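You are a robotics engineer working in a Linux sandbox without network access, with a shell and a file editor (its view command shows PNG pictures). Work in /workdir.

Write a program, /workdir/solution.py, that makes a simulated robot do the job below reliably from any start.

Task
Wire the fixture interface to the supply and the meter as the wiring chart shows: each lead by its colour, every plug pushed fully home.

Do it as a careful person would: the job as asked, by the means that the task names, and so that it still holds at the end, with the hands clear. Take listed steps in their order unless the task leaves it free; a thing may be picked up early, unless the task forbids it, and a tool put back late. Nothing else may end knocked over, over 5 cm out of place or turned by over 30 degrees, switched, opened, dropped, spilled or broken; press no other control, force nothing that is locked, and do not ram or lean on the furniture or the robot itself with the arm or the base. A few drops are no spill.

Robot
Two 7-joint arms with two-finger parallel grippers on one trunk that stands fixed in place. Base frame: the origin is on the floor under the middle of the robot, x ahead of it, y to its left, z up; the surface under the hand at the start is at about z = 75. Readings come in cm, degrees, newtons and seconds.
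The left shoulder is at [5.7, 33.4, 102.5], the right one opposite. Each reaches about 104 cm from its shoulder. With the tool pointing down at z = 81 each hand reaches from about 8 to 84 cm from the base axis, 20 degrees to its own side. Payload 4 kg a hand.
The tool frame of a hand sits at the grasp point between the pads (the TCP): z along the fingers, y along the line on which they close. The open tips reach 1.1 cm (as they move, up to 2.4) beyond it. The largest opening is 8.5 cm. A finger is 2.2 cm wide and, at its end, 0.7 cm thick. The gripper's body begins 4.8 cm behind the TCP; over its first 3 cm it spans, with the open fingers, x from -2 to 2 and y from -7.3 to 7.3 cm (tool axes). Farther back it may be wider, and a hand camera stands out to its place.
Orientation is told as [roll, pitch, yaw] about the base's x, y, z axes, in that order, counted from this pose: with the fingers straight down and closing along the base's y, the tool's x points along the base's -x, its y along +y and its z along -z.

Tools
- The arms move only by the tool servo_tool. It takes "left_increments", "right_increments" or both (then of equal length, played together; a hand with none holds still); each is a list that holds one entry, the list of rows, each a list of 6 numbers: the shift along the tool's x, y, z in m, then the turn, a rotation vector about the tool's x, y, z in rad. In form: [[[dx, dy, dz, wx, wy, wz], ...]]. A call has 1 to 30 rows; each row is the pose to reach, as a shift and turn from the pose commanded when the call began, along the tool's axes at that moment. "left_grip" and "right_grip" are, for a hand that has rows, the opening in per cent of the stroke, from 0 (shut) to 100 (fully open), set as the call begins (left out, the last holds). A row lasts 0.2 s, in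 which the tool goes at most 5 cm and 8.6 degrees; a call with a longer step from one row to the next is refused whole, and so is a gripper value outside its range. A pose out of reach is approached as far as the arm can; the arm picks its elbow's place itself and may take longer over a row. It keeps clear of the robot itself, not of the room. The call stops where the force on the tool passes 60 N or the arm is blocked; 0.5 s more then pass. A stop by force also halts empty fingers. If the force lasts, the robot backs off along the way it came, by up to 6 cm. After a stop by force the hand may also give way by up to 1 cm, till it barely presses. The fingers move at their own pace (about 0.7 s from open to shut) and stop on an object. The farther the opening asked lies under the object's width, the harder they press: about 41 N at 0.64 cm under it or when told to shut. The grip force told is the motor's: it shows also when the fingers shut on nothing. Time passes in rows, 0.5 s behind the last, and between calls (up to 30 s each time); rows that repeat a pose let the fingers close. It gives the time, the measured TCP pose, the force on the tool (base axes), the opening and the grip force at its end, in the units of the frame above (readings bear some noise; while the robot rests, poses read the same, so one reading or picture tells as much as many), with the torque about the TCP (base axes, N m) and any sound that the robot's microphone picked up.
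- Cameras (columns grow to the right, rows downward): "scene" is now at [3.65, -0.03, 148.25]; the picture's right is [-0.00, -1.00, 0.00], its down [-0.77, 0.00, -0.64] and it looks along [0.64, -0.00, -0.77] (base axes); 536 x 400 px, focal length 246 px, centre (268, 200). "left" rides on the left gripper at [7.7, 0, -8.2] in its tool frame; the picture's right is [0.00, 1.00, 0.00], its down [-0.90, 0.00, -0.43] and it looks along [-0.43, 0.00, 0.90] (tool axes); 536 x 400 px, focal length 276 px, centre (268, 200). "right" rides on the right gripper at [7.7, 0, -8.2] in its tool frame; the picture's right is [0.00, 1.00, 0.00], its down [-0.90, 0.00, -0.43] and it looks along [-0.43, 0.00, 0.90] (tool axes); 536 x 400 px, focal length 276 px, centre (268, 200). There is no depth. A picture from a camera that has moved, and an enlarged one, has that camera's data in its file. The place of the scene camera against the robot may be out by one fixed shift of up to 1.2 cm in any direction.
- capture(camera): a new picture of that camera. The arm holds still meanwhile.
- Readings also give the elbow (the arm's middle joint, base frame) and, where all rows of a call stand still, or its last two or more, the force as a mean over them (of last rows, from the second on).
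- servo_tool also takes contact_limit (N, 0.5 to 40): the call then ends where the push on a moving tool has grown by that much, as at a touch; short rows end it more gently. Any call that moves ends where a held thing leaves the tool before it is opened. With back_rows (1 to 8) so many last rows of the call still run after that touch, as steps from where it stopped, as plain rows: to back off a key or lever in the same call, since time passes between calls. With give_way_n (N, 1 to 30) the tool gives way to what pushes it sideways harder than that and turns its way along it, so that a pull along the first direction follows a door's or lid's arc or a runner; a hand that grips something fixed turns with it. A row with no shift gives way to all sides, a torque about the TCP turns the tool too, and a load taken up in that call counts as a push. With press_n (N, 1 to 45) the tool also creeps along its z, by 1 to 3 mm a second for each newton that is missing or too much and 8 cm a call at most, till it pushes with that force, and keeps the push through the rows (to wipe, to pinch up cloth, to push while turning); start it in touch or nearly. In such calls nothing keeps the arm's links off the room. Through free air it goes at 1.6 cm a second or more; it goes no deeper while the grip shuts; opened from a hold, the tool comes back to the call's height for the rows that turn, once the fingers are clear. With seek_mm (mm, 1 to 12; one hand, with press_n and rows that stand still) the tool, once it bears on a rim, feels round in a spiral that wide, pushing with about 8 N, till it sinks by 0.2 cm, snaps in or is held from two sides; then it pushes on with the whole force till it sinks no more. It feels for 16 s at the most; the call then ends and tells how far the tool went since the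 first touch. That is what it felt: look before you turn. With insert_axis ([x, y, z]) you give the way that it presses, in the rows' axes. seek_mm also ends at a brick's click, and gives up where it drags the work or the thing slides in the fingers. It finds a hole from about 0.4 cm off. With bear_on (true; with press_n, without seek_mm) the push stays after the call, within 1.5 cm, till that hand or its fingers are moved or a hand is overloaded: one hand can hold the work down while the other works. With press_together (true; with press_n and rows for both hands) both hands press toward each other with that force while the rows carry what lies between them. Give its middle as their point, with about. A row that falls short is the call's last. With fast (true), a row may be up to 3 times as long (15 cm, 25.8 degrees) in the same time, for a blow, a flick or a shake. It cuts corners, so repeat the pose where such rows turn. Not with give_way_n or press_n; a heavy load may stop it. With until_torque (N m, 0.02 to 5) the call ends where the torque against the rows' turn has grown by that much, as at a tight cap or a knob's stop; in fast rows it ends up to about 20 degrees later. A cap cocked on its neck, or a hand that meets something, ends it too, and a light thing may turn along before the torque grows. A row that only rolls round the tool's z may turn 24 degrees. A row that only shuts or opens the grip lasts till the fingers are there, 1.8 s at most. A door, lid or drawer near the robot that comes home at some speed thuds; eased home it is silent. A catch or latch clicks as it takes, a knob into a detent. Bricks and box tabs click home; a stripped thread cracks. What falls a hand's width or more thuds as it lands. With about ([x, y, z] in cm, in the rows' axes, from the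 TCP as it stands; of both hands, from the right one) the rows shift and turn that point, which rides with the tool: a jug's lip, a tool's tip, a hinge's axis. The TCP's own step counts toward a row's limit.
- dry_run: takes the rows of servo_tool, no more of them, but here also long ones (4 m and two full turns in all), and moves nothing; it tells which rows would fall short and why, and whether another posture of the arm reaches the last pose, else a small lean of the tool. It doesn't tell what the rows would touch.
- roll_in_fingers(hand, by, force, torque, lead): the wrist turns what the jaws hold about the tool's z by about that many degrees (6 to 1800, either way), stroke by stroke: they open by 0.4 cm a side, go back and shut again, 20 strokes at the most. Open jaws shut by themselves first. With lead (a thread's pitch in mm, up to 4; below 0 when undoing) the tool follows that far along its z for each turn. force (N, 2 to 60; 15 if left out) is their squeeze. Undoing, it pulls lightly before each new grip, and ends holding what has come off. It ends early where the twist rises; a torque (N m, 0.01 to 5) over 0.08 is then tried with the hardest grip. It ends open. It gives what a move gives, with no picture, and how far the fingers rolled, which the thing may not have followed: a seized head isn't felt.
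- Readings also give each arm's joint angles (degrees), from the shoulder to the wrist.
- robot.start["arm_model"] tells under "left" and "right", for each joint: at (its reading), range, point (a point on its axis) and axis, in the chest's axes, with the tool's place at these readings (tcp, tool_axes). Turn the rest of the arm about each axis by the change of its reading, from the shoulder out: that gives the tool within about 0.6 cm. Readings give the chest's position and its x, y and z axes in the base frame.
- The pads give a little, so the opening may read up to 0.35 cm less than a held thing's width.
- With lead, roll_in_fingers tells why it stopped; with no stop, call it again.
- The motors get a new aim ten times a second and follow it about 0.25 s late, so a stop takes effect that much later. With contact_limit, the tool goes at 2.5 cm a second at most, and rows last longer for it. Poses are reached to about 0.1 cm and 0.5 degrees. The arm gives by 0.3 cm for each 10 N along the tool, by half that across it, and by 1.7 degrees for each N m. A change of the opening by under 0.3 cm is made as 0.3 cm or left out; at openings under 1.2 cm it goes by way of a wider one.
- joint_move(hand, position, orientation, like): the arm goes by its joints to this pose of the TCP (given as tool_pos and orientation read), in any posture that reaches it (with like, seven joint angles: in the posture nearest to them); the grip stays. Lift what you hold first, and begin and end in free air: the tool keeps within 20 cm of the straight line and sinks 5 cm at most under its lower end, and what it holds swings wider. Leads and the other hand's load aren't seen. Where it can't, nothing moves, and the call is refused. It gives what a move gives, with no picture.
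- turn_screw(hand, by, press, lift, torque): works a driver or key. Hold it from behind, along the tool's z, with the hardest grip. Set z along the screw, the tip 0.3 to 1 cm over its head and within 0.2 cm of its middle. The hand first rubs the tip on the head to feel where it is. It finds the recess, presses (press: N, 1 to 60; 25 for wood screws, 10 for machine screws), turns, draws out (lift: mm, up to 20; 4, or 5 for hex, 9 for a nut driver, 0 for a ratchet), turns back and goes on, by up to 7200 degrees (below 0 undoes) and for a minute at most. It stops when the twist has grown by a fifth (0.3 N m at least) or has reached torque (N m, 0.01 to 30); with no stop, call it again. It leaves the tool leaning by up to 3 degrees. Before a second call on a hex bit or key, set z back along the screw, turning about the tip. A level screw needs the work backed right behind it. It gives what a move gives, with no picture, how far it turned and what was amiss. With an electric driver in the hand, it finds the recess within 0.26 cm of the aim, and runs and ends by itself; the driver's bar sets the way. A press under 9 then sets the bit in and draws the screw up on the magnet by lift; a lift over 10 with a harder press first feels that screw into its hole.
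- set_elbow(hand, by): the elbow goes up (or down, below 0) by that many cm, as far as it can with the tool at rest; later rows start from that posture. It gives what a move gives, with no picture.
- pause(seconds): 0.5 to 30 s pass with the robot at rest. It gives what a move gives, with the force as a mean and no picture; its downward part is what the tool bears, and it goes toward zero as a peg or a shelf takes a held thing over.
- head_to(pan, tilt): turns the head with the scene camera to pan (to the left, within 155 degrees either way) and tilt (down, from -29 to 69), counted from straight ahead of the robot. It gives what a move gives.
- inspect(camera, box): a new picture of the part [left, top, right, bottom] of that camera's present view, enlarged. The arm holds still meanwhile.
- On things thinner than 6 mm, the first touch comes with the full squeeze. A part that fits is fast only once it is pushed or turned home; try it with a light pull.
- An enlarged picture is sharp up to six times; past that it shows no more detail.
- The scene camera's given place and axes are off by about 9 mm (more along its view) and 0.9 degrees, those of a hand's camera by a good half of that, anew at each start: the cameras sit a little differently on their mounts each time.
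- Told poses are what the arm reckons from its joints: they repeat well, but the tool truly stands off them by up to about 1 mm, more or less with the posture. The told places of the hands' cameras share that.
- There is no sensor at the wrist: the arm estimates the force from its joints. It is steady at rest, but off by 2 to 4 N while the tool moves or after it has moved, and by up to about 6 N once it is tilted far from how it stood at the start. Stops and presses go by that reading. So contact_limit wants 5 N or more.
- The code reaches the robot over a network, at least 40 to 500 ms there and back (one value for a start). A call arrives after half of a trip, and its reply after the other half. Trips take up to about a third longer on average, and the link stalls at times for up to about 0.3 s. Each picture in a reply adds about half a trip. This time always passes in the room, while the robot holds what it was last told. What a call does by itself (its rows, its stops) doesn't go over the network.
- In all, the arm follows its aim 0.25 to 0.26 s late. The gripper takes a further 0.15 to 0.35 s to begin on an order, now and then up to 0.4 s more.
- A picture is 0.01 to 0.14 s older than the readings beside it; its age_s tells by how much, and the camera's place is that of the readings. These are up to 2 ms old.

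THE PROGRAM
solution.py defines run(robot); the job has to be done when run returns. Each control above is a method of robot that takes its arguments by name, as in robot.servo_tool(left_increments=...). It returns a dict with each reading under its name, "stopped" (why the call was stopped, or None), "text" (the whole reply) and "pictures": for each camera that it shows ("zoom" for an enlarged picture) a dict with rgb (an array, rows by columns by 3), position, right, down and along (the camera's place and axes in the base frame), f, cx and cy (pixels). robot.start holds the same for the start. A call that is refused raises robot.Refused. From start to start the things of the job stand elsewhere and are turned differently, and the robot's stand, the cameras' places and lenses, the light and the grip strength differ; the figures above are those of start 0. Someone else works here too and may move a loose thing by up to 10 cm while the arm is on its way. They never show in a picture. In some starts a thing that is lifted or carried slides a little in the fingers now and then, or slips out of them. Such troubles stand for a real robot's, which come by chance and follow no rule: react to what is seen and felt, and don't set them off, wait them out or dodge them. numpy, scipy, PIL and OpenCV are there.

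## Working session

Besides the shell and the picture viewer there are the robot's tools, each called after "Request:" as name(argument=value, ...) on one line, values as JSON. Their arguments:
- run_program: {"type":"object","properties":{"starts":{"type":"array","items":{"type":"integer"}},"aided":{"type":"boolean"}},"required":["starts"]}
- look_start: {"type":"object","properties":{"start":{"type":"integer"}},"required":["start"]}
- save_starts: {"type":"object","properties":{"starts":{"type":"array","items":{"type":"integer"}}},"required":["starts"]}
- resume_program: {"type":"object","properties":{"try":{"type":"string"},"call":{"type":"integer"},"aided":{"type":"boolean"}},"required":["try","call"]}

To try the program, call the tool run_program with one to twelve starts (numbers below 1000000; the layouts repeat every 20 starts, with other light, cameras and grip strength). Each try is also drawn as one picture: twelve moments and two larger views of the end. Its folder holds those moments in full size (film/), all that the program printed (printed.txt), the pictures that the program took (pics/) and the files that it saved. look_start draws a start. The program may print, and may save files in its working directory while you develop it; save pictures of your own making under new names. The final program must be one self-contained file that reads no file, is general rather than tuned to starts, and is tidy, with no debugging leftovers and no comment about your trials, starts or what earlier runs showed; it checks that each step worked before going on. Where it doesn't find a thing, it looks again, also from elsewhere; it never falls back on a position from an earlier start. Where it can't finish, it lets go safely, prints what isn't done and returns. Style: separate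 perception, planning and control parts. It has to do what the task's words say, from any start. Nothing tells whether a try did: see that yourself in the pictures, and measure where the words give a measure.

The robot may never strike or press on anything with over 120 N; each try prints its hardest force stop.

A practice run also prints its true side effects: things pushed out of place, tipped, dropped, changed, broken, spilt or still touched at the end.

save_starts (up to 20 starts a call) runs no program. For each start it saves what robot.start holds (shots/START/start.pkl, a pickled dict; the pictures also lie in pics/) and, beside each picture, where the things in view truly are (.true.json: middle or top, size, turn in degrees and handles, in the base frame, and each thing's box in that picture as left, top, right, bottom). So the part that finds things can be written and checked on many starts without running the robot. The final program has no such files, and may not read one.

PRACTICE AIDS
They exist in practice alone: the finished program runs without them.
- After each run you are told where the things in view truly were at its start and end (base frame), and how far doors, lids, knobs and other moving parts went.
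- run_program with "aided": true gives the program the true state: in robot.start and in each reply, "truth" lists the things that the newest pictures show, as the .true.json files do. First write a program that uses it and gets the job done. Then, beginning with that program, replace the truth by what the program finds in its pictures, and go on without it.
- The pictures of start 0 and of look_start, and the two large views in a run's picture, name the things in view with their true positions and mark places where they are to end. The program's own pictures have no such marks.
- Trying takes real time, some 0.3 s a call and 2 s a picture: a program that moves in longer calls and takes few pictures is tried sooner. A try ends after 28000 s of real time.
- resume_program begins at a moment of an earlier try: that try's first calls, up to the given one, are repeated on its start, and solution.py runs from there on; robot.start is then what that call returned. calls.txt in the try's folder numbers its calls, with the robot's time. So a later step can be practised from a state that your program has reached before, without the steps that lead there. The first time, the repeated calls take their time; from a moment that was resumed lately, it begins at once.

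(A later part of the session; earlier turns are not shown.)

```bash
cd /workdir && sed -n 1,330p parts/p70_job.py
```

```text
# ============================================================================
# The job
# ============================================================================

def find_boxes(machine):
    """The socket rows as the scene camera shows them."""
    for (pan, tilt), radius in product(((0, 50), (0, 58), (20, 50), (-20, 50)), (22, 16)):
        machine.turn_head(pan, tilt)
        for ahead, across in ((0, 0), (0, 14), (0, -14), (-14, 0), (14, 0)):
            point = level(pan) * (58 + ahead) + level(pan + 90) * across + UP * (BENCH_GUESS + BOX_HEIGHT)
            rows = find_rows(find_rings(machine.look("scene", point, radius), point, (30, 36), 0.08))
            if rows:
                return rows
    raise Setback("the sockets of the interface, the supply and the meter weren't found")


def survey(machine):
    """Measures the socket rows with all cameras, which also tells the faults of the cameras and the arms."""
    machine.allow_for({camera: np.zeros_like(faults) for camera, faults in machine.faults.items()})
    for hand in machine.hands.values():
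        machine.unwind(hand, waiting_stance(hand, 230))
        machine.move({hand: waiting_stance(hand, 230)}, slack=6)
    rows = find_boxes(machine)
    view = machine.look("scene", Bench(rows).middle, 16)
    sightings = [("scene", view, *match_sockets(view, all_sockets(rows), 1.0))]
    for hand in machine.hands.values():
        slack = 3.2
        for azimuth, lean, across in ((200, -5, 0), (185, 34, -7), (195, 28, 7), (275, -30, 4), (390, -18, 6),
                                      (450, 10, 2), (450, 30, 9)):
            bench = Bench(rows)
            point = bench.middle + bench.interface.left * hand.side * across - bench.interface.back
            machine.move({hand: machine.viewing(hand, point, hand.side * azimuth, lean, 28)}, slack=10)
            view = machine.capture(hand.name)
            indices, pixels = match_sockets(view, all_sockets(rows), slack)
            if len(indices) >= 8:
                sightings.append((hand.name, view, indices, pixels))
                rows, faults, miss = adjust(rows, machine.faults, sightings)
                machine.allow_for(faults)
                slack = 1.6
        machine.move({hand: waiting_stance(hand, 450)}, slack=6)
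        machine.move({hand: waiting_stance(hand, 270)}, slack=6)
        if sum(camera == hand.name for camera, *_ in sightings) < 4 or miss > RING_NOISE:
            raise Setback(f"the {hand.name} camera's views of the sockets don't agree")
    return Bench(rows)


def read_wiring(machine, bench):
    """The leads that the chart asks for; notes where the chart stands."""
    frame = chart_frame(bench.rows)
    for nearer, radius, across in product((0, -5, 5), (17, 14, 20), (0, 6, -6)):
        tried = frame.nudged([0, across, nearer, 0, 0, 0])
        reading = read_chart(machine.look("scene", tried.at, radius), tried)
        if reading:
            leads, bench.chart = reading
            return leads
    raise Setback("the wiring chart couldn't be read")


class Patching:
    """Puts in one lead. The hand on its side (near) serves the instrument, the other (far) the interface."""

    def __init__(self, machine, bench, lead, done):
        self.machine, self.bench, self.lead, self.colour = machine, bench, lead, lead.colour
        self.side = INSTRUMENT_SIDES[lead.instrument]
        self.near, self.far = (machine.left, machine.right)[::self.side]
        self.hands = (self.far, self.near)
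        self.boxes = {self.near: lead.instrument, self.far: "interface"}
        self.free = {box: [k for k in range(SOCKET_COUNTS[box]) if all(other.sockets.get(box) != k for other in done)]
                     for box in lead.sockets}
        self.place = bench.hanging_place(self.side)
        self.tried_plugs, self.seats, self.attempt, self.plugged_in = [], {}, 0, False

    def other(self, hand):
        return self.far if hand is self.near else self.near

    def holders(self):
        return [hand for hand in self.hands if hand.hold]

    def socket(self, hand):
        return self.bench.rows[self.boxes[hand]].sockets()[self.lead.sockets[self.boxes[hand]]]

    def azimuth(self, hand):
        """The side from which a hand comes to its socket: the instrument's end, or the interface's front."""
        return self.bench.rows[self.boxes[hand]].heading + (self.side * 90 if hand is self.near else 180)

    def run(self, attempts=18):
        """Goes on from whatever the hands hold, after much trouble from the bench again; tells whether it worked."""
        for self.attempt in range(attempts):
            try:
                if self.attempt % 5 == 4:
                    self.lay_down()
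                self.advance()
            except Setback as setback:
                print(f"{self.colour} lead: {setback}")
                self.regroup()
            if self.plugged_in:
                return True
        self.give_up()
        return False

    def advance(self):
        """Takes the lead as far as its sockets, or till a plug is let go because it lies badly in the fingers."""
        if not self.holders():
            self.pick_up()
        if len(self.holders()) == 1:
            self.catch(self.other(*self.holders()))
        for hand in (self.near, self.far):
            if not (15 < slant_of(hand.hold) < 65 and self.measure_hold(hand)
                    and ready_for_socket(self.bench, hand.hold, self.socket(hand), self.azimuth(hand))):
                return self.let_hang(hand)
        return self.plug_in()

    # --- from the bench into the near hand

    def waiting_stance(self, hand):
        """Where an empty hand is out of the other's way."""
        if hand is self.far:
            return waiting_stance(hand, 200, 25)
        return waiting_stance(hand, 270, max(38, abs(self.place[1]) + 19) if self.far.hold else 38)

    def stand_by(self, hands):
        """Takes empty hands up and aside; they turn far only there, upright."""
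        goals = {hand: self.waiting_stance(hand) for hand in hands if not hand.is_at(self.waiting_stance(hand))}
        unturned = {hand: stance(goal.at, stance_angles(hand.pose)[0]) for hand, goal in goals.items()
                    if hand.side * hand.numbers(hand.pose)[3] > 330}
        if unturned:
            self.machine.move(goals | unturned, slack=4)
        if goals:
            self.machine.move(goals, slack=4)

    def search(self):
        """The lead's plugs on the bench, each with a penalty for being hard to take or having failed before."""
        machine, bench, found = self.machine, self.bench, []
        scene = [("scene", 30, 6, 20), ("scene", 0, -10, 16), ("scene", 30, 20, 13), ("scene", 30, -6, 13),
                 ("scene", 42, 6, 16)]
        own = [(self.near.name, across, back, 25) for across, back in ((30, -5), (30, 15), (42, 5), (5, -8))]
        for camera, across, back, radius in scene + own:
            point = bench.beside(self.side, across, back)
            if len(found) >= (2 if camera == "scene" or self.tried_plugs else 1):
                break
            if camera != "scene":
                machine.move({self.near: machine.viewing(self.near, point, self.side * 270, -15, 36)},
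                             openings={self.near: STROKE}, slack=10)
            view = machine.look(camera, point, radius)
            for seen in find_lying(view, self.colour, bench.height):
                at = seen.pose.at
                if seen.quality > SURE and bench.open_to(view, at) \
                        and all(np.linalg.norm(at - plug.at) > 1.2 for plug, _ in found):
                    tries = sum(np.linalg.norm(at - tried) < 1 for tried in self.tried_plugs)
                    found.append((seen.pose, 25 * crowding(view, self.colour, seen.pose) + 4 * tries
                                  + 5 * ramp(seen.quality, SURE + 0.2, SURE)))
        if not found:
            raise Setback("it isn't to be seen on the bench")
        return found

    def pick_up(self):
        machine, hand, height = self.machine, self.near, self.bench.height
        self.stand_by(self.hands)
        options = ranked_picks(self.bench, hand, self.search())

        def over(rise):
            return hand.within_reach(pick.tool(plug, height).shifted(UP * rise), 1.0)

        for plug, pick in options[:25]:
            if machine.reaches(hand, [over(18), over(0)]):
                break
        else:
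            raise Setback("its plugs can't be reached")
        self.tried_plugs.append(plug.at)
        machine.move({hand: over(18)}, openings={hand: PICK_OPENING}, slack=3)
        for rise in (9, 2.5):
            machine.move({hand: over(rise)})
            seen = find_resting(machine.look(hand.name, plug.at, 4), self.colour, plug, height, hand.fingers())
            if seen.quality < SURE:
                raise Setback("the plug isn't where it was seen")
            if seen.pose.axes[:, 2] @ plug.axes[:, 2] < 0:
                pick.turn = 180 - pick.turn
            plug = seen.pose
        machine.travel({hand: over(0)}, pace=0.2, contact_limit=12)
        machine.grip(hand, plug)
        machine.move({hand: over(8)}, pace=0.5, slack=3)

    # --- a hanging plug into the free hand

    def catch_azimuth(self, hand):
        return self.side * (450 if hand is self.near else 205)

    def catching(self, hand, plug):
        """The far hand has the interface under its camera, so it may lean less."""
        return catching(hand, plug, self.catch_azimuth(hand), 65 if hand is self.near else 52)

    def dangling_stance(self, hand, choice=0):
        """Where a hand holds the lead up: the near one turned in one of three ways, the far one leaning to reach."""
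        azimuth, lean = ((410, 340, 470)[choice % 3], 0) if hand is self.near else (220, 22)
        return hand.within_reach(dangling(hand.hold, self.place, self.side * azimuth, lean))

    def hoist(self, hand, goal):
        """Lifts the lead till its other plug is clear of everything, and only then carries it."""
        if not hand.is_at(goal):
            azimuth, lean, _ = stance_angles(hand.pose)
            across, back = self.bench.place_of(hand.pose.at)
            top = np.r_[hand.pose.at[:2], self.place[2] + HANGING_LENGTH - 3 + 6 * (abs(across) < 18 and back > -6)]
            self.machine.move({hand: hand.within_reach(stance(top, azimuth, max(lean, -15)))}, pace=0.6, slack=4)
            if hand.flipped:
                self.machine.unwind(hand, waiting_stance(hand, 360))
            self.machine.move({hand: goal}, pace=0.7, slack=2)

    def let_hang(self, hand):
        """A hand lets go of its plug near where it will hang from the other."""
        machine, holder = self.machine, self.other(hand)
        machine.move(self.meeting(-4 if hand is self.near else 4), pace=0.7, slack=2.5)
        machine.move({hand: backed_off(placing(hand.hold.at, self.place, self.catch_azimuth(hand), 45), 3, 4)},
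                     pace=0.6, slack=3)
        machine.move({holder: self.dangling_stance(holder)}, pace=0.6, slack=2)
        machine.let_go([hand], CATCH_OPENING)
        machine.move({hand: backed_off(hand.pose, 7)}, pace=0.4, slack=4)

    def watch_hanging(self, hand, held):
        """Looks down while the other hand lowers the lead to `held`, and till its plug is at rest.

        Gives the last view and the plug's pose.
        """
        machine, holder = self.machine, self.other(hand)
        angles = [(0, 8), (20, 15), (-20, 22)] if hand is self.near else [(15, 25), (0, 10), (25, 35)]
        for turn, lean in np.roll(angles, -self.attempt, axis=0):
            tool = machine.viewing(hand, self.place, self.catch_azimuth(hand) + self.side * turn, lean, 28)
            if hand.pose.gap(tool)[0] > 25 or hand.pose.gap(tool)[1] > 90:
                machine.move({hand: backed_off(tool, 8, 3)}, openings={hand: CATCH_OPENING}, slack=6)
            machine.move({hand: tool, holder: holder.within_reach(held.shifted(UP * 7))},
                         openings={hand: CATCH_OPENING}, slack=10)
            before = machine.look(hand.name, self.place, 9)
            machine.move({holder: held}, pace=0.5, slack=2)
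            places, misses = [], 0
            while misses < 4 and len(places) < 24:
                machine.wait(0.5 + 0.25 * (len(places) % 2))
                view = machine.look(hand.name, self.place, 9)
                seen = find_hanging(view, before, self.colour, self.place)
                if seen.quality < SURE + 0.05:
                    misses += 1
                    continue
                places.append(seen.pose.at)
                if len(places) >= 3 and np.ptp(view.project(places[-3:]), axis=0).max() \
                        * view.pixel_size(seen.pose.at) < 0.15:
                    return view, seen.pose
        raise Setback("the other plug isn't seen to hang at rest")

    def present(self, hand):
        """The other hand holds the lead up, shifts and turns it till its plug hangs handily for this one."""
        holder, choice = self.other(hand), self.attempt // 3
        goal = self.dangling_stance(holder, choice)
        for _ in range(4):
            self.hoist(holder, goal)
            view, plug = self.watch_hanging(hand, goal)
            if np.linalg.norm(plug.at - self.place) > 5:
                goal = holder.within_reach(goal.shifted(self.place - plug.at))
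            elif abs(slant_of(self.catching(hand, plug).seeing(plug)) - USUAL_SLANT) > 9:
                choice += 1
                goal = self.dangling_stance(holder, choice)
            else:
                break
        return view, plug

    def catch(self, hand):
        machine = self.machine
        above, plug = self.present(hand)
        machine.move({hand: backed_off(self.catching(hand, plug), 7)}, slack=2)
        seen = fit_hanging([above, machine.look(hand.name, plug.at, 5)], self.colour,
                           plug.at + np.outer(np.linspace(-2.4, 2.4, 7), unit(plug.at - above.at)), hand.fingers())
        if seen.quality < SURE:
            raise Setback("the hanging plug isn't where it was seen")
        machine.move({hand: self.catching(hand, seen.pose)}, pace=0.4)
        machine.grip(hand, seen.pose)
        machine.move({hand: hand.pose.shifted(UP * 5)}, pace=0.4, slack=3)

    # --- both plugs into their sockets

    def meeting(self, near_above):
        """Poses that hold both plugs side by side over the open bench, the near one this much above the other."""
        row, middle = self.bench.interface, self.place + UP * 11
        middle[1] = np.clip(middle[1], -27, 27)
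        apart = (row.back + row.left * self.side) * 3.5 + UP * near_above / 2
        return {hand: holding(hand.hold, self.azimuth(hand), point)
                for hand, point in ((self.near, middle + apart), (self.far, middle - apart))}

    def measure_hold(self, shown):
        """A hand shows its plug from the side to the other's camera; tells whether it was seen how the plug lies."""
        machine, looker = self.machine, self.other(shown)
        for drop in (3.6, 7.0, 1.6):
            machine.move(self.meeting(-drop if shown is self.near else drop), pace=0.7, slack=2.5)
            views = [machine.look(hand.name, shown.plug.at, 3.8) for hand in (looker, shown)]
            seen = find_held(views, self.colour, shown.pose, shown.width, shown.hold)
            if seen.quality > SURE + 0.05:
                shown.hold = shown.pose.seeing(seen.pose)
                return True
        return False

    def over_sockets(self, up, out):
        return {hand: backed_off(holding(hand.hold, self.azimuth(hand), self.socket(hand), TIP), out, up)
                for hand in self.hands}

    def come_over_sockets(self):
        """Brings the pins right over their sockets, having looked whether the boxes still stand where they stood."""
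        machine, rows = self.machine, self.bench.rows
        machine.move(self.over_sockets(14, 3), pace=0.7, slack=2)
        for hand, box in self.boxes.items():
            rows[box] = track_row(machine.capture(hand.name), rows, box, self.free[box])
        if not all(hand.is_at(goal) for hand, goal in self.over_sockets(14, 3).items()):
            machine.move(self.over_sockets(14, 3), pace=0.7, slack=2)
        machine.move(self.over_sockets(1.6, 3), pace=0.6, slack=2, contact_limit=20)
        for up in (1.0, 0.6):
            machine.move(self.over_sockets(up, 0), pace=0.3, contact_limit=20)

    def see_protrusion(self, hand):
        """How far the plug stands out of the hand's socket, as its camera shows; None if it shows no plug there."""
        socket = self.socket(hand)
        seen = find_seated(self.machine.look(hand.name, socket + UP * 2, 4), self.colour, socket,
                           self.azimuth(hand), hand.fingers())
        return protrusion(seen.pose, socket) if seen.quality > SURE - 0.1 else None

    def grip_standing(self, hand, standing_out):
        """Takes the plug that stands in the hand's socket."""
        plug = Pose(self.socket(hand) + UP * (BODY_LENGTH / 2 + standing_out),
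                    axes_from(-UP, level(self.azimuth(hand))))
        self.machine.move({hand: placing(USUAL_HOLD, plug.at, self.azimuth(hand), USUAL_SLANT)}, pace=0.3,
                          contact_limit=12)
        self.machine.grip(hand, plug)

    def push_home(self, hand):
        """Pushes the held plug home; one that sticks part way in is rocked."""
        if self.machine.press_down(hand):
```

```bash
cd /workdir && sed -n '331,$p' parts/p70_job.py
```

```text
            return
        standing_out = self.see_protrusion(hand)
        if standing_out is None or standing_out > IN_HOLE:
            raise Setback("the pin didn't find its socket")
        if standing_out > HOME / 2 and not self.machine.rock_down(hand, self.socket(hand)):
            raise Setback("the plug doesn't go home")

    def withdraw(self, hands, out, up):
        """Takes empty hands this far from their plugs. A cord caught on a finger is given slack and rolled off."""
        machine = self.machine
        for roll, limit in ((45, 7), (80, 9), (-45, 11), (-80, 13), (0, 15)):
            goals = {hand: Pose(backed_off(self.seats[hand], out, up).at, hand.pose.axes) for hand in hands}
            stopped = machine.travel(goals, pace=0.5, contact_limit=limit)["stopped"]
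            if not stopped:
                return
            for hand in [hand for hand in hands if hand.name in stopped]:
                slack = backed_off(self.seats[hand], 3.5, 1.5)
                cord_side = np.sign(slack.to_tool(self.socket(self.other(hand)))[1])
                for axes in (hand.pose.axes, slack.nudged([0, 0, 0, 0, 0, -cord_side * np.radians(roll)]).axes):
                    machine.travel({hand: Pose(slack.at, axes)}, pace=0.5, contact_limit=15)
        raise Snagged(f"a hand is caught in a cord at the {self.colour} lead")

    def leave(self, hands):
        self.seats |= {hand: hand.pose for hand in hands}
        self.machine.let_go(hands, RELEASE_OPENING)
        self.withdraw(hands, 5, 1.5)

    def plug_in(self):
        self.come_over_sockets()
        for hand in self.hands:
            self.push_home(hand)
        self.plugged_in = True
        self.leave(self.hands)
        for hand in self.hands:
            standing_out = self.see_protrusion(hand)
            if standing_out is not None and standing_out > HOME:
                self.grip_standing(hand, standing_out)
                self.machine.rock_down(hand, self.socket(hand))
                self.leave([hand])
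        self.withdraw(self.hands, 8, 17)

    # --- after trouble

    def regroup(self):
        """Gets the hands up and clear as far as they will go, with whatever they still hold."""
        machine, height, holders = self.machine, self.bench.height, self.holders()
        empty = [hand for hand in self.hands if hand not in holders]
        if holders and min(hand.pose.at[2] for hand in holders) < height + 18:
            with suppress(Setback):
                for rise, pace in ((3, 0.15), (11, 0.6)):
                    machine.travel({hand: hand.pose.shifted(UP * rise) for hand in holders}, pace)
        for hand in empty:
            with suppress(Setback):
                machine.set_fingers({hand: max(hand.width, PICK_OPENING)})
                if hand.pose.at[2] < height + 30:
                    machine.travel({hand: backed_off(hand.pose, 6 * (hand.pose.at[2] > height + 6), 2)}, pace=0.4)
                    machine.travel({hand: hand.pose.shifted(UP * max(4, height + 25 - hand.pose.at[2]))}, pace=1.0)
        for hand in empty:
            with suppress(Setback):
                self.stand_by([hand])
            machine.unwind(hand, self.waiting_stance(hand))
        for hand in holders if empty else ():
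            if hand.flipped or hand.elbow_drop()[1] > 45:
                with suppress(Setback):
                    machine.travel({hand: hand.pose.shifted(UP * max(0, height + 36 - hand.pose.at[2]))}, pace=0.6)
                machine.unwind(hand, waiting_stance(hand, 360))

    def free_spot(self):
        """Where beside the boxes a plug can be laid, pin inward, so that it is easy to take."""
        bench = self.bench
        view = self.machine.look("scene", bench.beside(self.side, 27, 4), 18)
        spots = [Pose(bench.beside(self.side, across, back), axes_from(-self.side * bench.interface.left, UP))
                 .shifted(UP * BODY_WIDTH / 2) for across in (23, 26) for back in np.arange(-5, 16, 1.5)]
        picks = ranked_picks(bench, self.near, [(spot, 25 * crowding(view, self.colour, spot)) for spot in spots])
        return picks[0][0] if picks else spots[4]

    def lay_down(self):
        """The near hand takes the lead, if it is held at all, and lays it out on the bench."""
        machine, hand = self.machine, self.near
        if self.far.hold:
            if not hand.hold:
                self.catch(hand)
            self.let_hang(self.far)
        if not hand.hold:
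            return
        self.stand_by([self.far])
        self.hoist(hand, self.dangling_stance(hand))
        spot = self.free_spot()
        azimuth, outward = azimuth_of(spot.axes[:, 2] * slant_of(hand.hold)), -spot.axes[:, 2]
        first, low = spot.at + outward * 16, laying(hand.hold, spot.at - UP * BODY_WIDTH / 2, azimuth)
        machine.move({hand: dangling(hand.hold, first + UP * 10, azimuth)}, pace=0.7, slack=2)
        machine.wait(3)
        machine.move({hand: dangling(hand.hold, first + UP * 1.5, azimuth)}, pace=0.4, slack=2)
        machine.move({hand: low.shifted(UP * 14 + outward * 2)}, pace=0.4, slack=3)
        machine.move({hand: low.shifted(UP * 2)}, pace=0.4, slack=2, contact_limit=20)
        machine.travel({hand: low}, pace=0.2, contact_limit=12)
        machine.let_go([hand], PICK_OPENING)
        machine.move({hand: hand.pose.shifted(UP * 22)}, pace=0.6, slack=6)

    def give_up(self):
        """Leaves the lead on the bench, and the hands empty and aside."""
        for _ in range(3):
            with suppress(Setback):
                self.lay_down()
            self.regroup()
        for hand in self.holders():
            with suppress(Setback):
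                low = placing(USUAL_HOLD, self.place - UP * 6, self.catch_azimuth(hand), 40)
                self.machine.travel({hand: low}, pace=0.4, contact_limit=12)
            with suppress(Setback):
                self.machine.let_go([hand], PICK_OPENING)
            self.regroup()


def park(machine):
    for hand in machine.hands.values():
        with suppress(Setback):
            machine.move({hand: waiting_stance(hand, hand.side * hand.numbers(hand.pose)[3])}, slack=10)
        if hand.flipped:
            machine.unwind(hand, waiting_stance(hand, 270))


def look_again(machine, colour, socket, heading):
    """Whether a hand's camera, from one side or another, shows a plug home in a socket."""
    hand = machine.left if socket[1] > 0 else machine.right
    for azimuth in (230, 290, 190):
        with suppress(Setback):
            machine.move({hand: machine.viewing(hand, socket, hand.side * azimuth, 15, 36)}, slack=10)
            if shows_home(machine.look(hand.name, socket + UP * 2, 4), colour, socket, heading):
                return True
    return False


def not_home(machine, bench, leads):
    """The leads of which no camera shows both plugs home in their sockets."""
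    views = {box: machine.look("scene", row.middle + UP, 0.6 * row.half_length + 5) for box, row in bench.rows.items()}
    failed = []
    for lead, (box, row) in product(leads, bench.rows.items()):
        if box in lead.sockets and lead not in failed:
            plug = lead.colour, row.sockets()[lead.sockets[box]], row.heading
            if not shows_home(views[box], *plug):
                if not look_again(machine, *plug):
                    failed.append(lead)
                park(machine)
    return failed


def prepare(machine, attempts=3):
    """The bench and the leads that the chart asks for, or None."""
    for _ in range(attempts):
        try:
            bench = survey(machine)
            return bench, working_order(read_wiring(machine, bench))
        except Setback as setback:
            print(f"survey: {setback}")
    return None


def run(robot):
    machine = Machine(robot)
    prepared = prepare(machine)
    if not prepared:
        print("Not done: no lead is put in.")
        return
    (bench, leads), done = prepared, []
    try:
        for lead in leads:
            if Patching(machine, bench, lead, done).run():
                done.append(lead)
        park(machine)
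        for lead in not_home(machine, bench, done):
            done.remove(lead)
    except Snagged as trouble:
        print(f"Stopped: {trouble}.")
    missing = [lead.colour for lead in leads if lead not in done]
    print(f"Not done: {', '.join(missing)}." if missing else "All leads are in and home.")
```

```bash
cd /workdir && cat parts/p50_planning.py parts/p60_control.py
```

```text
# ============================================================================
# Planning. Azimuths are those for a lead on the left; `side` mirrors them for the right.
# ============================================================================

HAND_SHAPE = np.array([[x, y, z] for xs, ys, z in [
    ((-1.1, 1.1), (-2.0, 2.0), 2.3), ((-1.3, 1.3), (-3.2, 3.2), -0.5), ((-2, 2), (-5.5, 0, 5.5), -4.8),
    ((-4, 4, 6, 7, 8, 9, 10), (-3, 3), -7), ((-4, 4, 10), (-4, 4), -11), ((-5, 5), (-5, 5), -20)]
    for x in xs for y in ys])


@dataclass
class Bench:
    """Where the boxes stand, and the places that follow from it."""
    rows: dict
    chart: Pose = None

    @property
    def interface(self):
        return self.rows["interface"]

    @property
    def height(self):
        return self.interface.middle[2] - BOX_HEIGHT

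    @property
    def middle(self):
        return np.mean([self.interface.middle, np.mean([self.rows[box].middle for box in INSTRUMENT_SIDES], 0)], 0)

    def boxes(self):
        return [block(row.frame, [0 if box == "interface" else 2.0, 0, -BOX_HEIGHT / 2],
                      [4.2 if box == "interface" else 5.7, row.half_length + 2.9, BOX_HEIGHT / 2])
                for box, row in self.rows.items()]

    def obstacles(self):
        """The boxes, the plugs that may stand on them, and the chart."""
        return [*self.boxes(), block(self.chart, [-5, 0, -6], [16, 19, 5]),
                *(block(row.frame, [0, 0, 3], [1, row.half_length + 1, 3]) for row in self.rows.values())]

    def beside(self, side, across, back):
        """A point of the bench top, counted from the middle of the interface."""
        row = self.interface
        return row.middle + row.left * side * across + row.back * back - UP * BOX_HEIGHT

    def place_of(self, point):
        """How far a point lies to the left of the interface's middle, and how far behind it."""
        return (point - self.interface.middle) @ np.column_stack([self.interface.left, self.interface.back])

    def open_to(self, view, point):
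        """Whether a point lies on the part of the bench that this job takes up, with no box in the view's way."""
        across, back = self.place_of(point)
        return abs(across) < 48 and -22 < back < 36 and not any(box.hides(view.at, point) for box in self.boxes())

    def hanging_place(self, side):
        """Where a lead's free plug is let hang: over open bench, in reach of both hands."""
        return self.beside(side, 25, np.clip(52 - self.interface.middle[0], -4, 6)) + UP * 11


def working_order(leads):
    """Each instrument from its inner socket outward, so that the hand at work leans over empty sockets only."""
    return sorted(leads, key=lambda lead: (-INSTRUMENT_SIDES[lead.instrument],
                                           -INSTRUMENT_SIDES[lead.instrument] * lead.instrument_socket))


def waiting_stance(hand, azimuth, across=38):
    return stance([44, hand.side * across, 110], hand.side * azimuth)


def over_bench(tool, height):
    """A tool pose moved up or down till its finger tips just clear a level."""
    tips = tool.to_base(list(product((-PAD_HALF_WIDTH, PAD_HALF_WIDTH), (-1.7, 1.7), [PAD_TIP])))
    return tool.shifted(UP * (height + 0.12 - tips[:, 2].min()))


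@dataclass
class Pick:
    """A way to take a lying plug by its sides: the camera toward the pin or turned from it, pitched and rolled."""
    turn: float
    pitch: float
    roll: float

    @property
    def cost(self):
        """Only the flat grip from behind leaves the plug ready for its socket."""
        ready = not self.turn and self.pitch >= 46
        return abs(self.roll) / 5 + ((52 - self.pitch) / 30 if ready else 3 + self.turn / 180 * (1 + self.pitch / 30))

    def tool(self, plug, height):
        azimuth = azimuth_of(plug.axes[:, 2]) + self.turn
        pitch = self.pitch if self.turn else min(self.pitch, 60 + np.degrees(np.arcsin(plug.axes[2, 2])))
        behind = plug.at - level(azimuth) * 2.03 * np.sin(np.radians(pitch))
        tool = over_bench(stance(behind, azimuth, -pitch, self.roll), max(height, plug.at[2] - BODY_WIDTH / 2))
        sideways = level(azimuth + 90)
        return tool.shifted(sideways * tool.to_tool(plug.at)[1] / (sideways @ tool.axes[:, 1]))


def room_for(tool, obstacles, shape=HAND_SHAPE):
    return min(obstacle.distance(tool.to_base(shape)).min() for obstacle in obstacles)


def ranked_picks(bench, hand, found):
    """Plugs, and the ways to take them that are in reach and clear of the boxes; the best first."""
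    obstacles, options = bench.obstacles(), []
    for (plug, penalty), *angles in product(found, (0, 180), (52, 46, 30, 15, 0), (0, 6, -6, 12, -12)):
        pick = Pick(*angles)
        tool = pick.tool(plug, bench.height)
        room, spare = room_for(tool, obstacles), SHOULDER_TO_WRIST - hand.stretch(tool)
        wrist = min(hand.wrist_room(tool.shifted(UP * rise)) for rise in (0, 18))
        if room > 0.3 and spare > 1.0 and wrist > 5:
            options.append((pick.cost + penalty + 0.3 / room + 0.3 / spare + 4 / wrist, plug, pick))
    return [option[1:] for option in sorted(options, key=lambda option: option[0])]


def slant_of(hold):
    """The angle between a held plug and the fingers: the hand leans by that much when the pin points down."""
    return float(np.degrees(np.arctan2(hold.axes[0, 2], hold.axes[2, 2])))


def ready_for_socket(bench, hold, socket, azimuth):
    """Whether a held plug can be pushed home: firmly gripped, at a fit slant, and with the hand clear of the boxes."""
    slant = np.radians(slant_of(hold))
    along, across = hold.at @ hold.axes[:, 2], hold.at @ [-np.cos(slant), 0, np.sin(slant)]
    finger_tips = PAD_TIP * np.cos(slant) + PAD_HALF_WIDTH * np.sin(slant) - 0.2
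    home = holding(hold, azimuth, socket - UP * PIN_LENGTH, TIP)
    return 25 < slant_of(hold) < 55 and 0.4 < across < 2.35 and finger_tips + 0.15 < along + BODY_LENGTH / 2 < 3.9 \
        and room_for(home, bench.boxes(), HAND_SHAPE[HAND_SHAPE[:, 2] < -4]) > 0.02


def placing(grip_point, point, azimuth, lean, roll=0.0):
    """The tool pose that has this point of the tool frame at that point of the room."""
    tool = stance([0, 0, 0], azimuth, lean, roll)
    return tool.shifted(point - tool.to_base(grip_point))


def holding(hold, azimuth, point, part=np.zeros(3)):
    """The tool pose that has the held plug pin down, or as nearly as is handy, with this part of it at a point."""
    return placing(hold.to_base(part), point, azimuth, np.clip(slant_of(hold), 25, 55))


def dangling(hold, place, azimuth, lean=0.0):
    """The tool pose from which the other plug of the held lead hangs at a place."""
    pin = stance([0, 0, 0], azimuth, lean).carrying(hold).axes[:, 2]
    bend = np.arccos(pin[2])
    out, down = CORD_BEND * (1 - np.cos(bend)), HANGING_LENGTH - CORD_BEND * (bend - np.sin(bend))
    return placing(hold.to_base([0, 0, -BODY_LENGTH / 2 - BOOT_LENGTH]),
                   place + UP * down + level(azimuth_of(pin)) * out, azimuth, lean)


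def laying(hold, point, azimuth):
    """The tool pose that has the held plug lying on the bench at a point."""
    lean = np.clip(slant_of(hold) - np.copysign(90, slant_of(hold)), -52, 15)
    return over_bench(placing(hold.at, point, azimuth, lean), point[2] + 0.15)


def catching(hand, plug, usual, most_lean):
    """The tool pose that takes a hanging plug: by its flat sides and at the usual slant, as far as may be.

    A steeper hand than the usual one would push the cord aside.
    """
    def option(turn, roll):
        tilt = np.degrees(np.arcsin(plug.axes[:, 2] @ level(usual + turn)))
        tool = placing(USUAL_HOLD, plug.at, usual + turn, np.clip(USUAL_SLANT - tilt, 40, most_lean), roll)
        hold = tool.seeing(plug)
        sideways = np.degrees(np.arcsin(abs(hold.axes[1, 2])))
        out_of_square = np.degrees(np.arccos(min(1.0, np.abs(hold.axes[1, :2]).max())))
        return (out_of_square + sideways + 0.4 * abs(roll) + 3 * max(0.0, abs(slant_of(hold) - USUAL_SLANT) - 6)
                + 100 * max(0.0, hand.stretch(tool) - SHOULDER_TO_WRIST + 1.5)), tool

    return min((option(*angles) for angles in product(range(-20, 21, 5), range(-30, 31, 10))),
               key=lambda option: option[0])[1]


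def backed_off(tool, out, up=0.0):
    """A tool pose moved level toward the side that the hand leans to, and up."""
    return tool.shifted(level(stance_angles(tool)[0]) * out * np.sign(stance_angles(tool)[1]) + UP * up)


# ============================================================================
# Control: hands and cameras
# ============================================================================

class Hand:
    """One arm: its readings, and how the plug lies in its fingers."""

    def __init__(self, start, name, side):
        self.name, self.side, self.linkage = name, side, Linkage(start, name)
        self.shoulder = self.linkage.points[1]
        self.zero_errors, self.hold = np.zeros(7), None
        self.note(start)

    def note(self, reply):
        if f"{self.name}_tool_pos" in reply:
            turn = Rotation.from_euler("xyz", reply[f"{self.name}_orientation"], degrees=True).as_matrix()
            self.told = Pose(np.array(reply[f"{self.name}_tool_pos"], float), turn * [-1, 1, -1])
            self.width, self.push = float(reply[f"{self.name}_width"]), float(reply[f"{self.name}_force"][2])
            self.elbow = np.array(reply[f"{self.name}_elbow"], float)
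            self.angles = np.array(reply[f"{self.name}_joint angles"], float)
            self.twists = self.linkage.twists(self.angles)

    @property
    def pose(self):
        return ORIGIN.nudged(self.zero_errors @ self.twists).carrying(self.told)

    @property
    def plug(self):
        return self.pose.carrying(self.hold)

    @property
    def flipped(self):
        """Whether the wrist is bent the wrong way, in which its joints soon come to their ends."""
        return self.angles[5] < 0

    def fingers(self):
        return finger_blocks(self.pose, self.width)

    def is_at(self, goal, slack=1.0):
        distance, angle = self.pose.gap(goal)
        return distance < slack and angle < 4 * slack

    def elbow_drop(self):
        """How far the elbow has swung down from its highest place: in cm, and in degrees."""
        arm = unit(self.pose.to_base([0, 0, -WRIST_TO_TOOL]) - self.shoulder)
        bend = np.cross(arm, np.cross(self.elbow - self.shoulder, arm))
        highest = np.linalg.norm(bend) * np.hypot(*arm[:2])
        return float(highest - bend[2]), float(np.degrees(np.arccos(np.clip(bend[2] / highest, -1, 1))))

    def seam(self, pose):
        """The azimuth of the camera (mirrored for the right hand) that the last joint can't turn it through."""
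        return 140 + self.side * azimuth_of(pose.at - self.shoulder)

    def numbers(self, pose):
        """Place, azimuth, lean and roll; the azimuth is counted the way round that the last joint can go."""
        (azimuth, lean, roll), seam = stance_angles(pose), self.seam(pose)
        return np.r_[pose.at, self.side * ((self.side * azimuth - seam) % 360 + seam), lean, roll]

    def last_joint(self, pose):
        """About how the last joint stands at an upright pose."""
        return self.seam(pose) + 220 - self.side * self.numbers(pose)[3]

    def wrist_room(self, pose):
        """How far (degrees) the last joint is from its end at any pose, with the elbow up."""
        arm, about = pose.to_base([0, 0, -WRIST_TO_TOOL]) - self.shoulder, self.last_joint(pose)
        along = (UPPER_ARM ** 2 - FOREARM ** 2 + arm @ arm) / (2 * np.linalg.norm(arm))
        forearm = arm - axes_from(arm, UP) @ [np.sqrt(max(UPPER_ARM ** 2 - along ** 2, 0)), 0, along]
        return LAST_JOINT_END - abs(about + wrap(-self.side * azimuth_of(forearm @ pose.axes) - about))

    def stretch(self, pose):
        """How far the wrist would be from the shoulder."""
        return float(np.linalg.norm(pose.to_base([0, 0, -WRIST_TO_TOOL]) - self.shoulder))

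    def within_reach(self, pose, spare=1.5):
        """The pose, drawn toward the shoulder as far as the arm's length asks for."""
        wrist = pose.to_base([0, 0, -WRIST_TO_TOOL]) - self.shoulder
        allowed = np.sqrt(max((SHOULDER_TO_WRIST - spare) ** 2 - wrist[2] ** 2, 0))
        return pose.shifted(-level(azimuth_of(wrist)) * max(0.0, np.hypot(*wrist[:2]) - allowed))

    def way(self, start, goal, shares):
        """Poses at these shares of the way from one pose to another."""
        a, b = self.numbers(start), self.numbers(goal)
        return [self.within_reach(stance(n[:3], *n[3:]), 0.7) for n in a + np.outer(shares, b - a)]

    def rows_needed(self, goal):
        change = self.numbers(goal) - self.numbers(self.pose)
        return max(np.linalg.norm(change[:3]) / ROW_CM, np.linalg.norm(change[3:]) / ROW_DEGREES)

    def rows(self, poses):
        steps = [self.pose.seeing(pose) for pose in poses]
        return [[np.r_[step.at / 100, Rotation.from_matrix(step.axes).as_rotvec()].tolist() for step in steps]]


def eased_shares(full_rows):
    """Shares of a way, row by row, that begin and end gently."""
    count = int(np.ceil(full_rows)) + 2
    middles = np.arange(count) + 0.5
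    speeds = np.minimum(1.0, np.minimum(middles, count - middles) / 2)
    return np.cumsum(speeds) / speeds.sum() if count > 3 else np.array([0.5, 1.0])


class Machine:
    """The robot's controls, in terms of poses and views."""

    def __init__(self, robot):
        self.robot = robot
        self.left, self.right = Hand(robot.start, "left", 1), Hand(robot.start, "right", -1)
        self.hands = {"left": self.left, "right": self.right}
        self.faults = {camera: np.zeros(13) for camera in ("scene", "left", "right")}
        self.whole = {camera: self.view(camera, robot.start["pictures"][camera]) for camera in self.faults}
        self.camera_in_tool = {name: hand.told.seeing(self.whole[name].told) for name, hand in self.hands.items()}

    def allow_for(self, faults):
        self.faults = faults
        for name, hand in self.hands.items():
            hand.zero_errors = faults[name][6:]

    def call(self, control, **arguments):
        try:
            reply = getattr(self.robot, control)(**arguments)
        except self.robot.Refused as refusal:
            raise Setback(f"{control} was refused: {refusal}") from refusal
        for hand in self.hands.values():
            hand.note(reply)
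        return reply

    def servo(self, poses, openings=(), **options):
        """One call that takes each hand through its list of poses."""
        for hand, way in poses.items():
            options[f"{hand.name}_increments"] = hand.rows(way)
        for hand, opening in dict(openings).items():
            options[f"{hand.name}_grip"] = min(100.0, 100 * opening / STROKE)
        reply = self.call("servo_tool", **options)
        self.check_holds()
        return reply

    def check_holds(self):
        lost = [hand for hand in self.hands.values() if hand.hold and hand.width < 0.6 * BODY_WIDTH]
        for hand in lost:
            hand.hold = None
        if lost:
            raise Setback("a plug slipped out of the fingers")

    def travel(self, goals, pace, openings=(), **options):
        """Takes the hands toward their goals together; gives the last reply."""
        starts = {hand: hand.pose for hand in goals}
        length = max(hand.rows_needed(goal) for hand, goal in goals.items()) / pace
        calls = max(1, int(np.ceil(length / (ROWS_PER_CALL - 3))))
        for call in range(calls):
            shares = (call + np.r_[eased_shares(length / calls), 1.0]) / calls
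            ways = {hand: hand.way(starts[hand], goal, shares) for hand, goal in goals.items()}
            reply = self.servo(ways, openings, **options)
            if reply["stopped"] or not all(hand.is_at(way[-1]) for hand, way in ways.items()):
                break
        return reply

    def move(self, goals, pace=1.0, openings=(), slack=1.0, **options):
        """Takes the hands to their goals, or within `slack` of them, and keeps the elbows up and out of the way."""
        for allowed in (1.0, slack):
            stopped = self.travel(goals, pace, openings, **options)["stopped"]
            if stopped:
                raise Setback("a move was stopped: " + stopped)
            late = [hand for hand, goal in goals.items() if not hand.is_at(hand.within_reach(goal, 0.7), allowed)]
            for hand in self.hands.values() if late else goals:
                drop, swing = hand.elbow_drop()
                if swing > (10 if late else 22):
                    self.call("set_elbow", hand=hand.name, by=min(drop + 1, 40))
            if not late:
                return
        raise Setback(f"the {late[0].name} hand can't get to where it was sent")

    def unwind(self, hand, goal):
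        """Takes a hand to an upright pose by its joints, if it can, which leaves the arm in its plain posture.

        A flipped wrist has to swing far out on its way, so it is led there in steps.
        """
        plain = np.r_[PLAIN_POSTURE, np.clip(hand.last_joint(goal), -170, 170)]
        steps = np.linspace(hand.angles, plain, 24 if hand.flipped else 2)[1:-1]
        for pose, angles in [(hand.linkage.tool_at(angles), angles) for angles in steps] + [(goal, plain)]:
            orientation = Rotation.from_matrix(pose.axes * [-1, 1, -1]).as_euler("xyz", degrees=True)
            with suppress(Setback):
                self.call("joint_move", hand=hand.name, position=pose.at.tolist(), orientation=orientation.tolist(),
                          like=angles.tolist())

    def reaches(self, hand, goals):
        """Whether the arm could go through these poses."""
        poses = [pose for start, goal in zip([hand.pose, *goals], goals)
                 for pose in hand.way(start, goal, np.linspace(0.125, 1, 8))]
        return "fall short" not in self.call("dry_run", **{f"{hand.name}_increments": hand.rows(poses)})["text"]

    def press_down(self, hand):
        """Feels for the hole under the held plug and pushes it in; tells whether it was heard to snap home."""
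        reply = self.servo({hand: [hand.pose] * 5}, press_n=PUSH, seek_mm=6, about=hand.hold.to_base(TIP).tolist(),
                           insert_axis=(hand.pose.axes.T @ -UP).tolist())
        if not reply["stopped"]:
            raise Setback("the pin didn't find its socket")
        return "snap" in reply["text"]

    def rock_down(self, hand, socket):
        """Pushes on a plug that sticks in its socket and rocks it meanwhile; tells whether it snapped home."""
        start, idle, sunk = hand.pose, hand.push, 0.0
        pivot, aim = Pose(socket - UP * 0.4, axes_from(UP, level(stance_angles(start)[0]))), start

        def step_to(goal):
            """The arm gives under the push, so each step counts from the last aim."""
            return self.servo({hand: [hand.pose.carrying(aim.seeing(goal))] * 3})["text"], goal

        for tilt in ROCKING:
            sunk += np.clip((PUSH - 2 - (hand.push - idle)) / ARM_STIFFNESS, -0.5, 0.6)
            text, aim = step_to(pivot.nudged([0, 0, -sunk, *np.radians(tilt), 0]).carrying(pivot.seeing(start)))
            if "snap" in text:
                break
        step_to(start.shifted(UP * (hand.pose.at[2] - start.at[2] - 0.1)))
        return "snap" in text

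    def set_fingers(self, openings):
        self.servo({hand: [hand.pose] * 3 for hand in openings}, openings)

    def grip(self, hand, plug):
        self.set_fingers({hand: 0})
        if not 0.85 * BODY_WIDTH < hand.width < 1.5 * BODY_WIDTH:
            raise Setback("the fingers didn't close on the plug")
        hand.hold = hand.pose.seeing(plug)

    def let_go(self, hands, opening):
        for hand in hands:
            hand.hold = None
        self.set_fingers({hand: opening for hand in hands})

    def wait(self, seconds):
        self.call("pause", seconds=seconds)
        self.check_holds()

    def turn_head(self, pan, tilt):
        self.call("head_to", pan=pan, tilt=tilt)
        self.capture("scene")

    def view(self, name, picture):
        return View(picture, self.faults[name], *([self.hands[name].twists] if name in self.hands else []))

    def camera(self, name):
        """The whole view of a camera as it stands now, without a new picture."""
        view = copy(self.whole[name])
        if name in self.hands:
            view.told, view.twists = self.hands[name].told.carrying(self.camera_in_tool[name]), self.hands[name].twists
        return view.correct(self.faults[name])

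    def viewing(self, hand, point, azimuth, lean, distance):
        """The tool pose from which the hand's camera looks straight at a point."""
        tool = stance([0, 0, 0], azimuth, lean)
        camera = tool.carrying(self.camera_in_tool[hand.name])
        return hand.within_reach(tool.shifted(point - camera.to_base([0, 0, distance])))

    def capture(self, name):
        self.whole[name] = self.view(name, self.call("capture", camera=name)["pictures"][name])
        return self.whole[name]

    def look(self, name, point, radius):
        """An enlarged picture of what lies within `radius` of a point."""
        view = self.camera(name)
        half = np.minimum(view.size / view.size[1] * max(radius / view.pixel_size(point), 34), view.size / 2)
        middle = np.clip(view.project(point), half, view.size - half)
        box = [int(edge) for edge in np.r_[middle - half, middle + half]]
        return self.view(name, self.call("inspect", camera=name, box=box)["pictures"]["zoom"])
```

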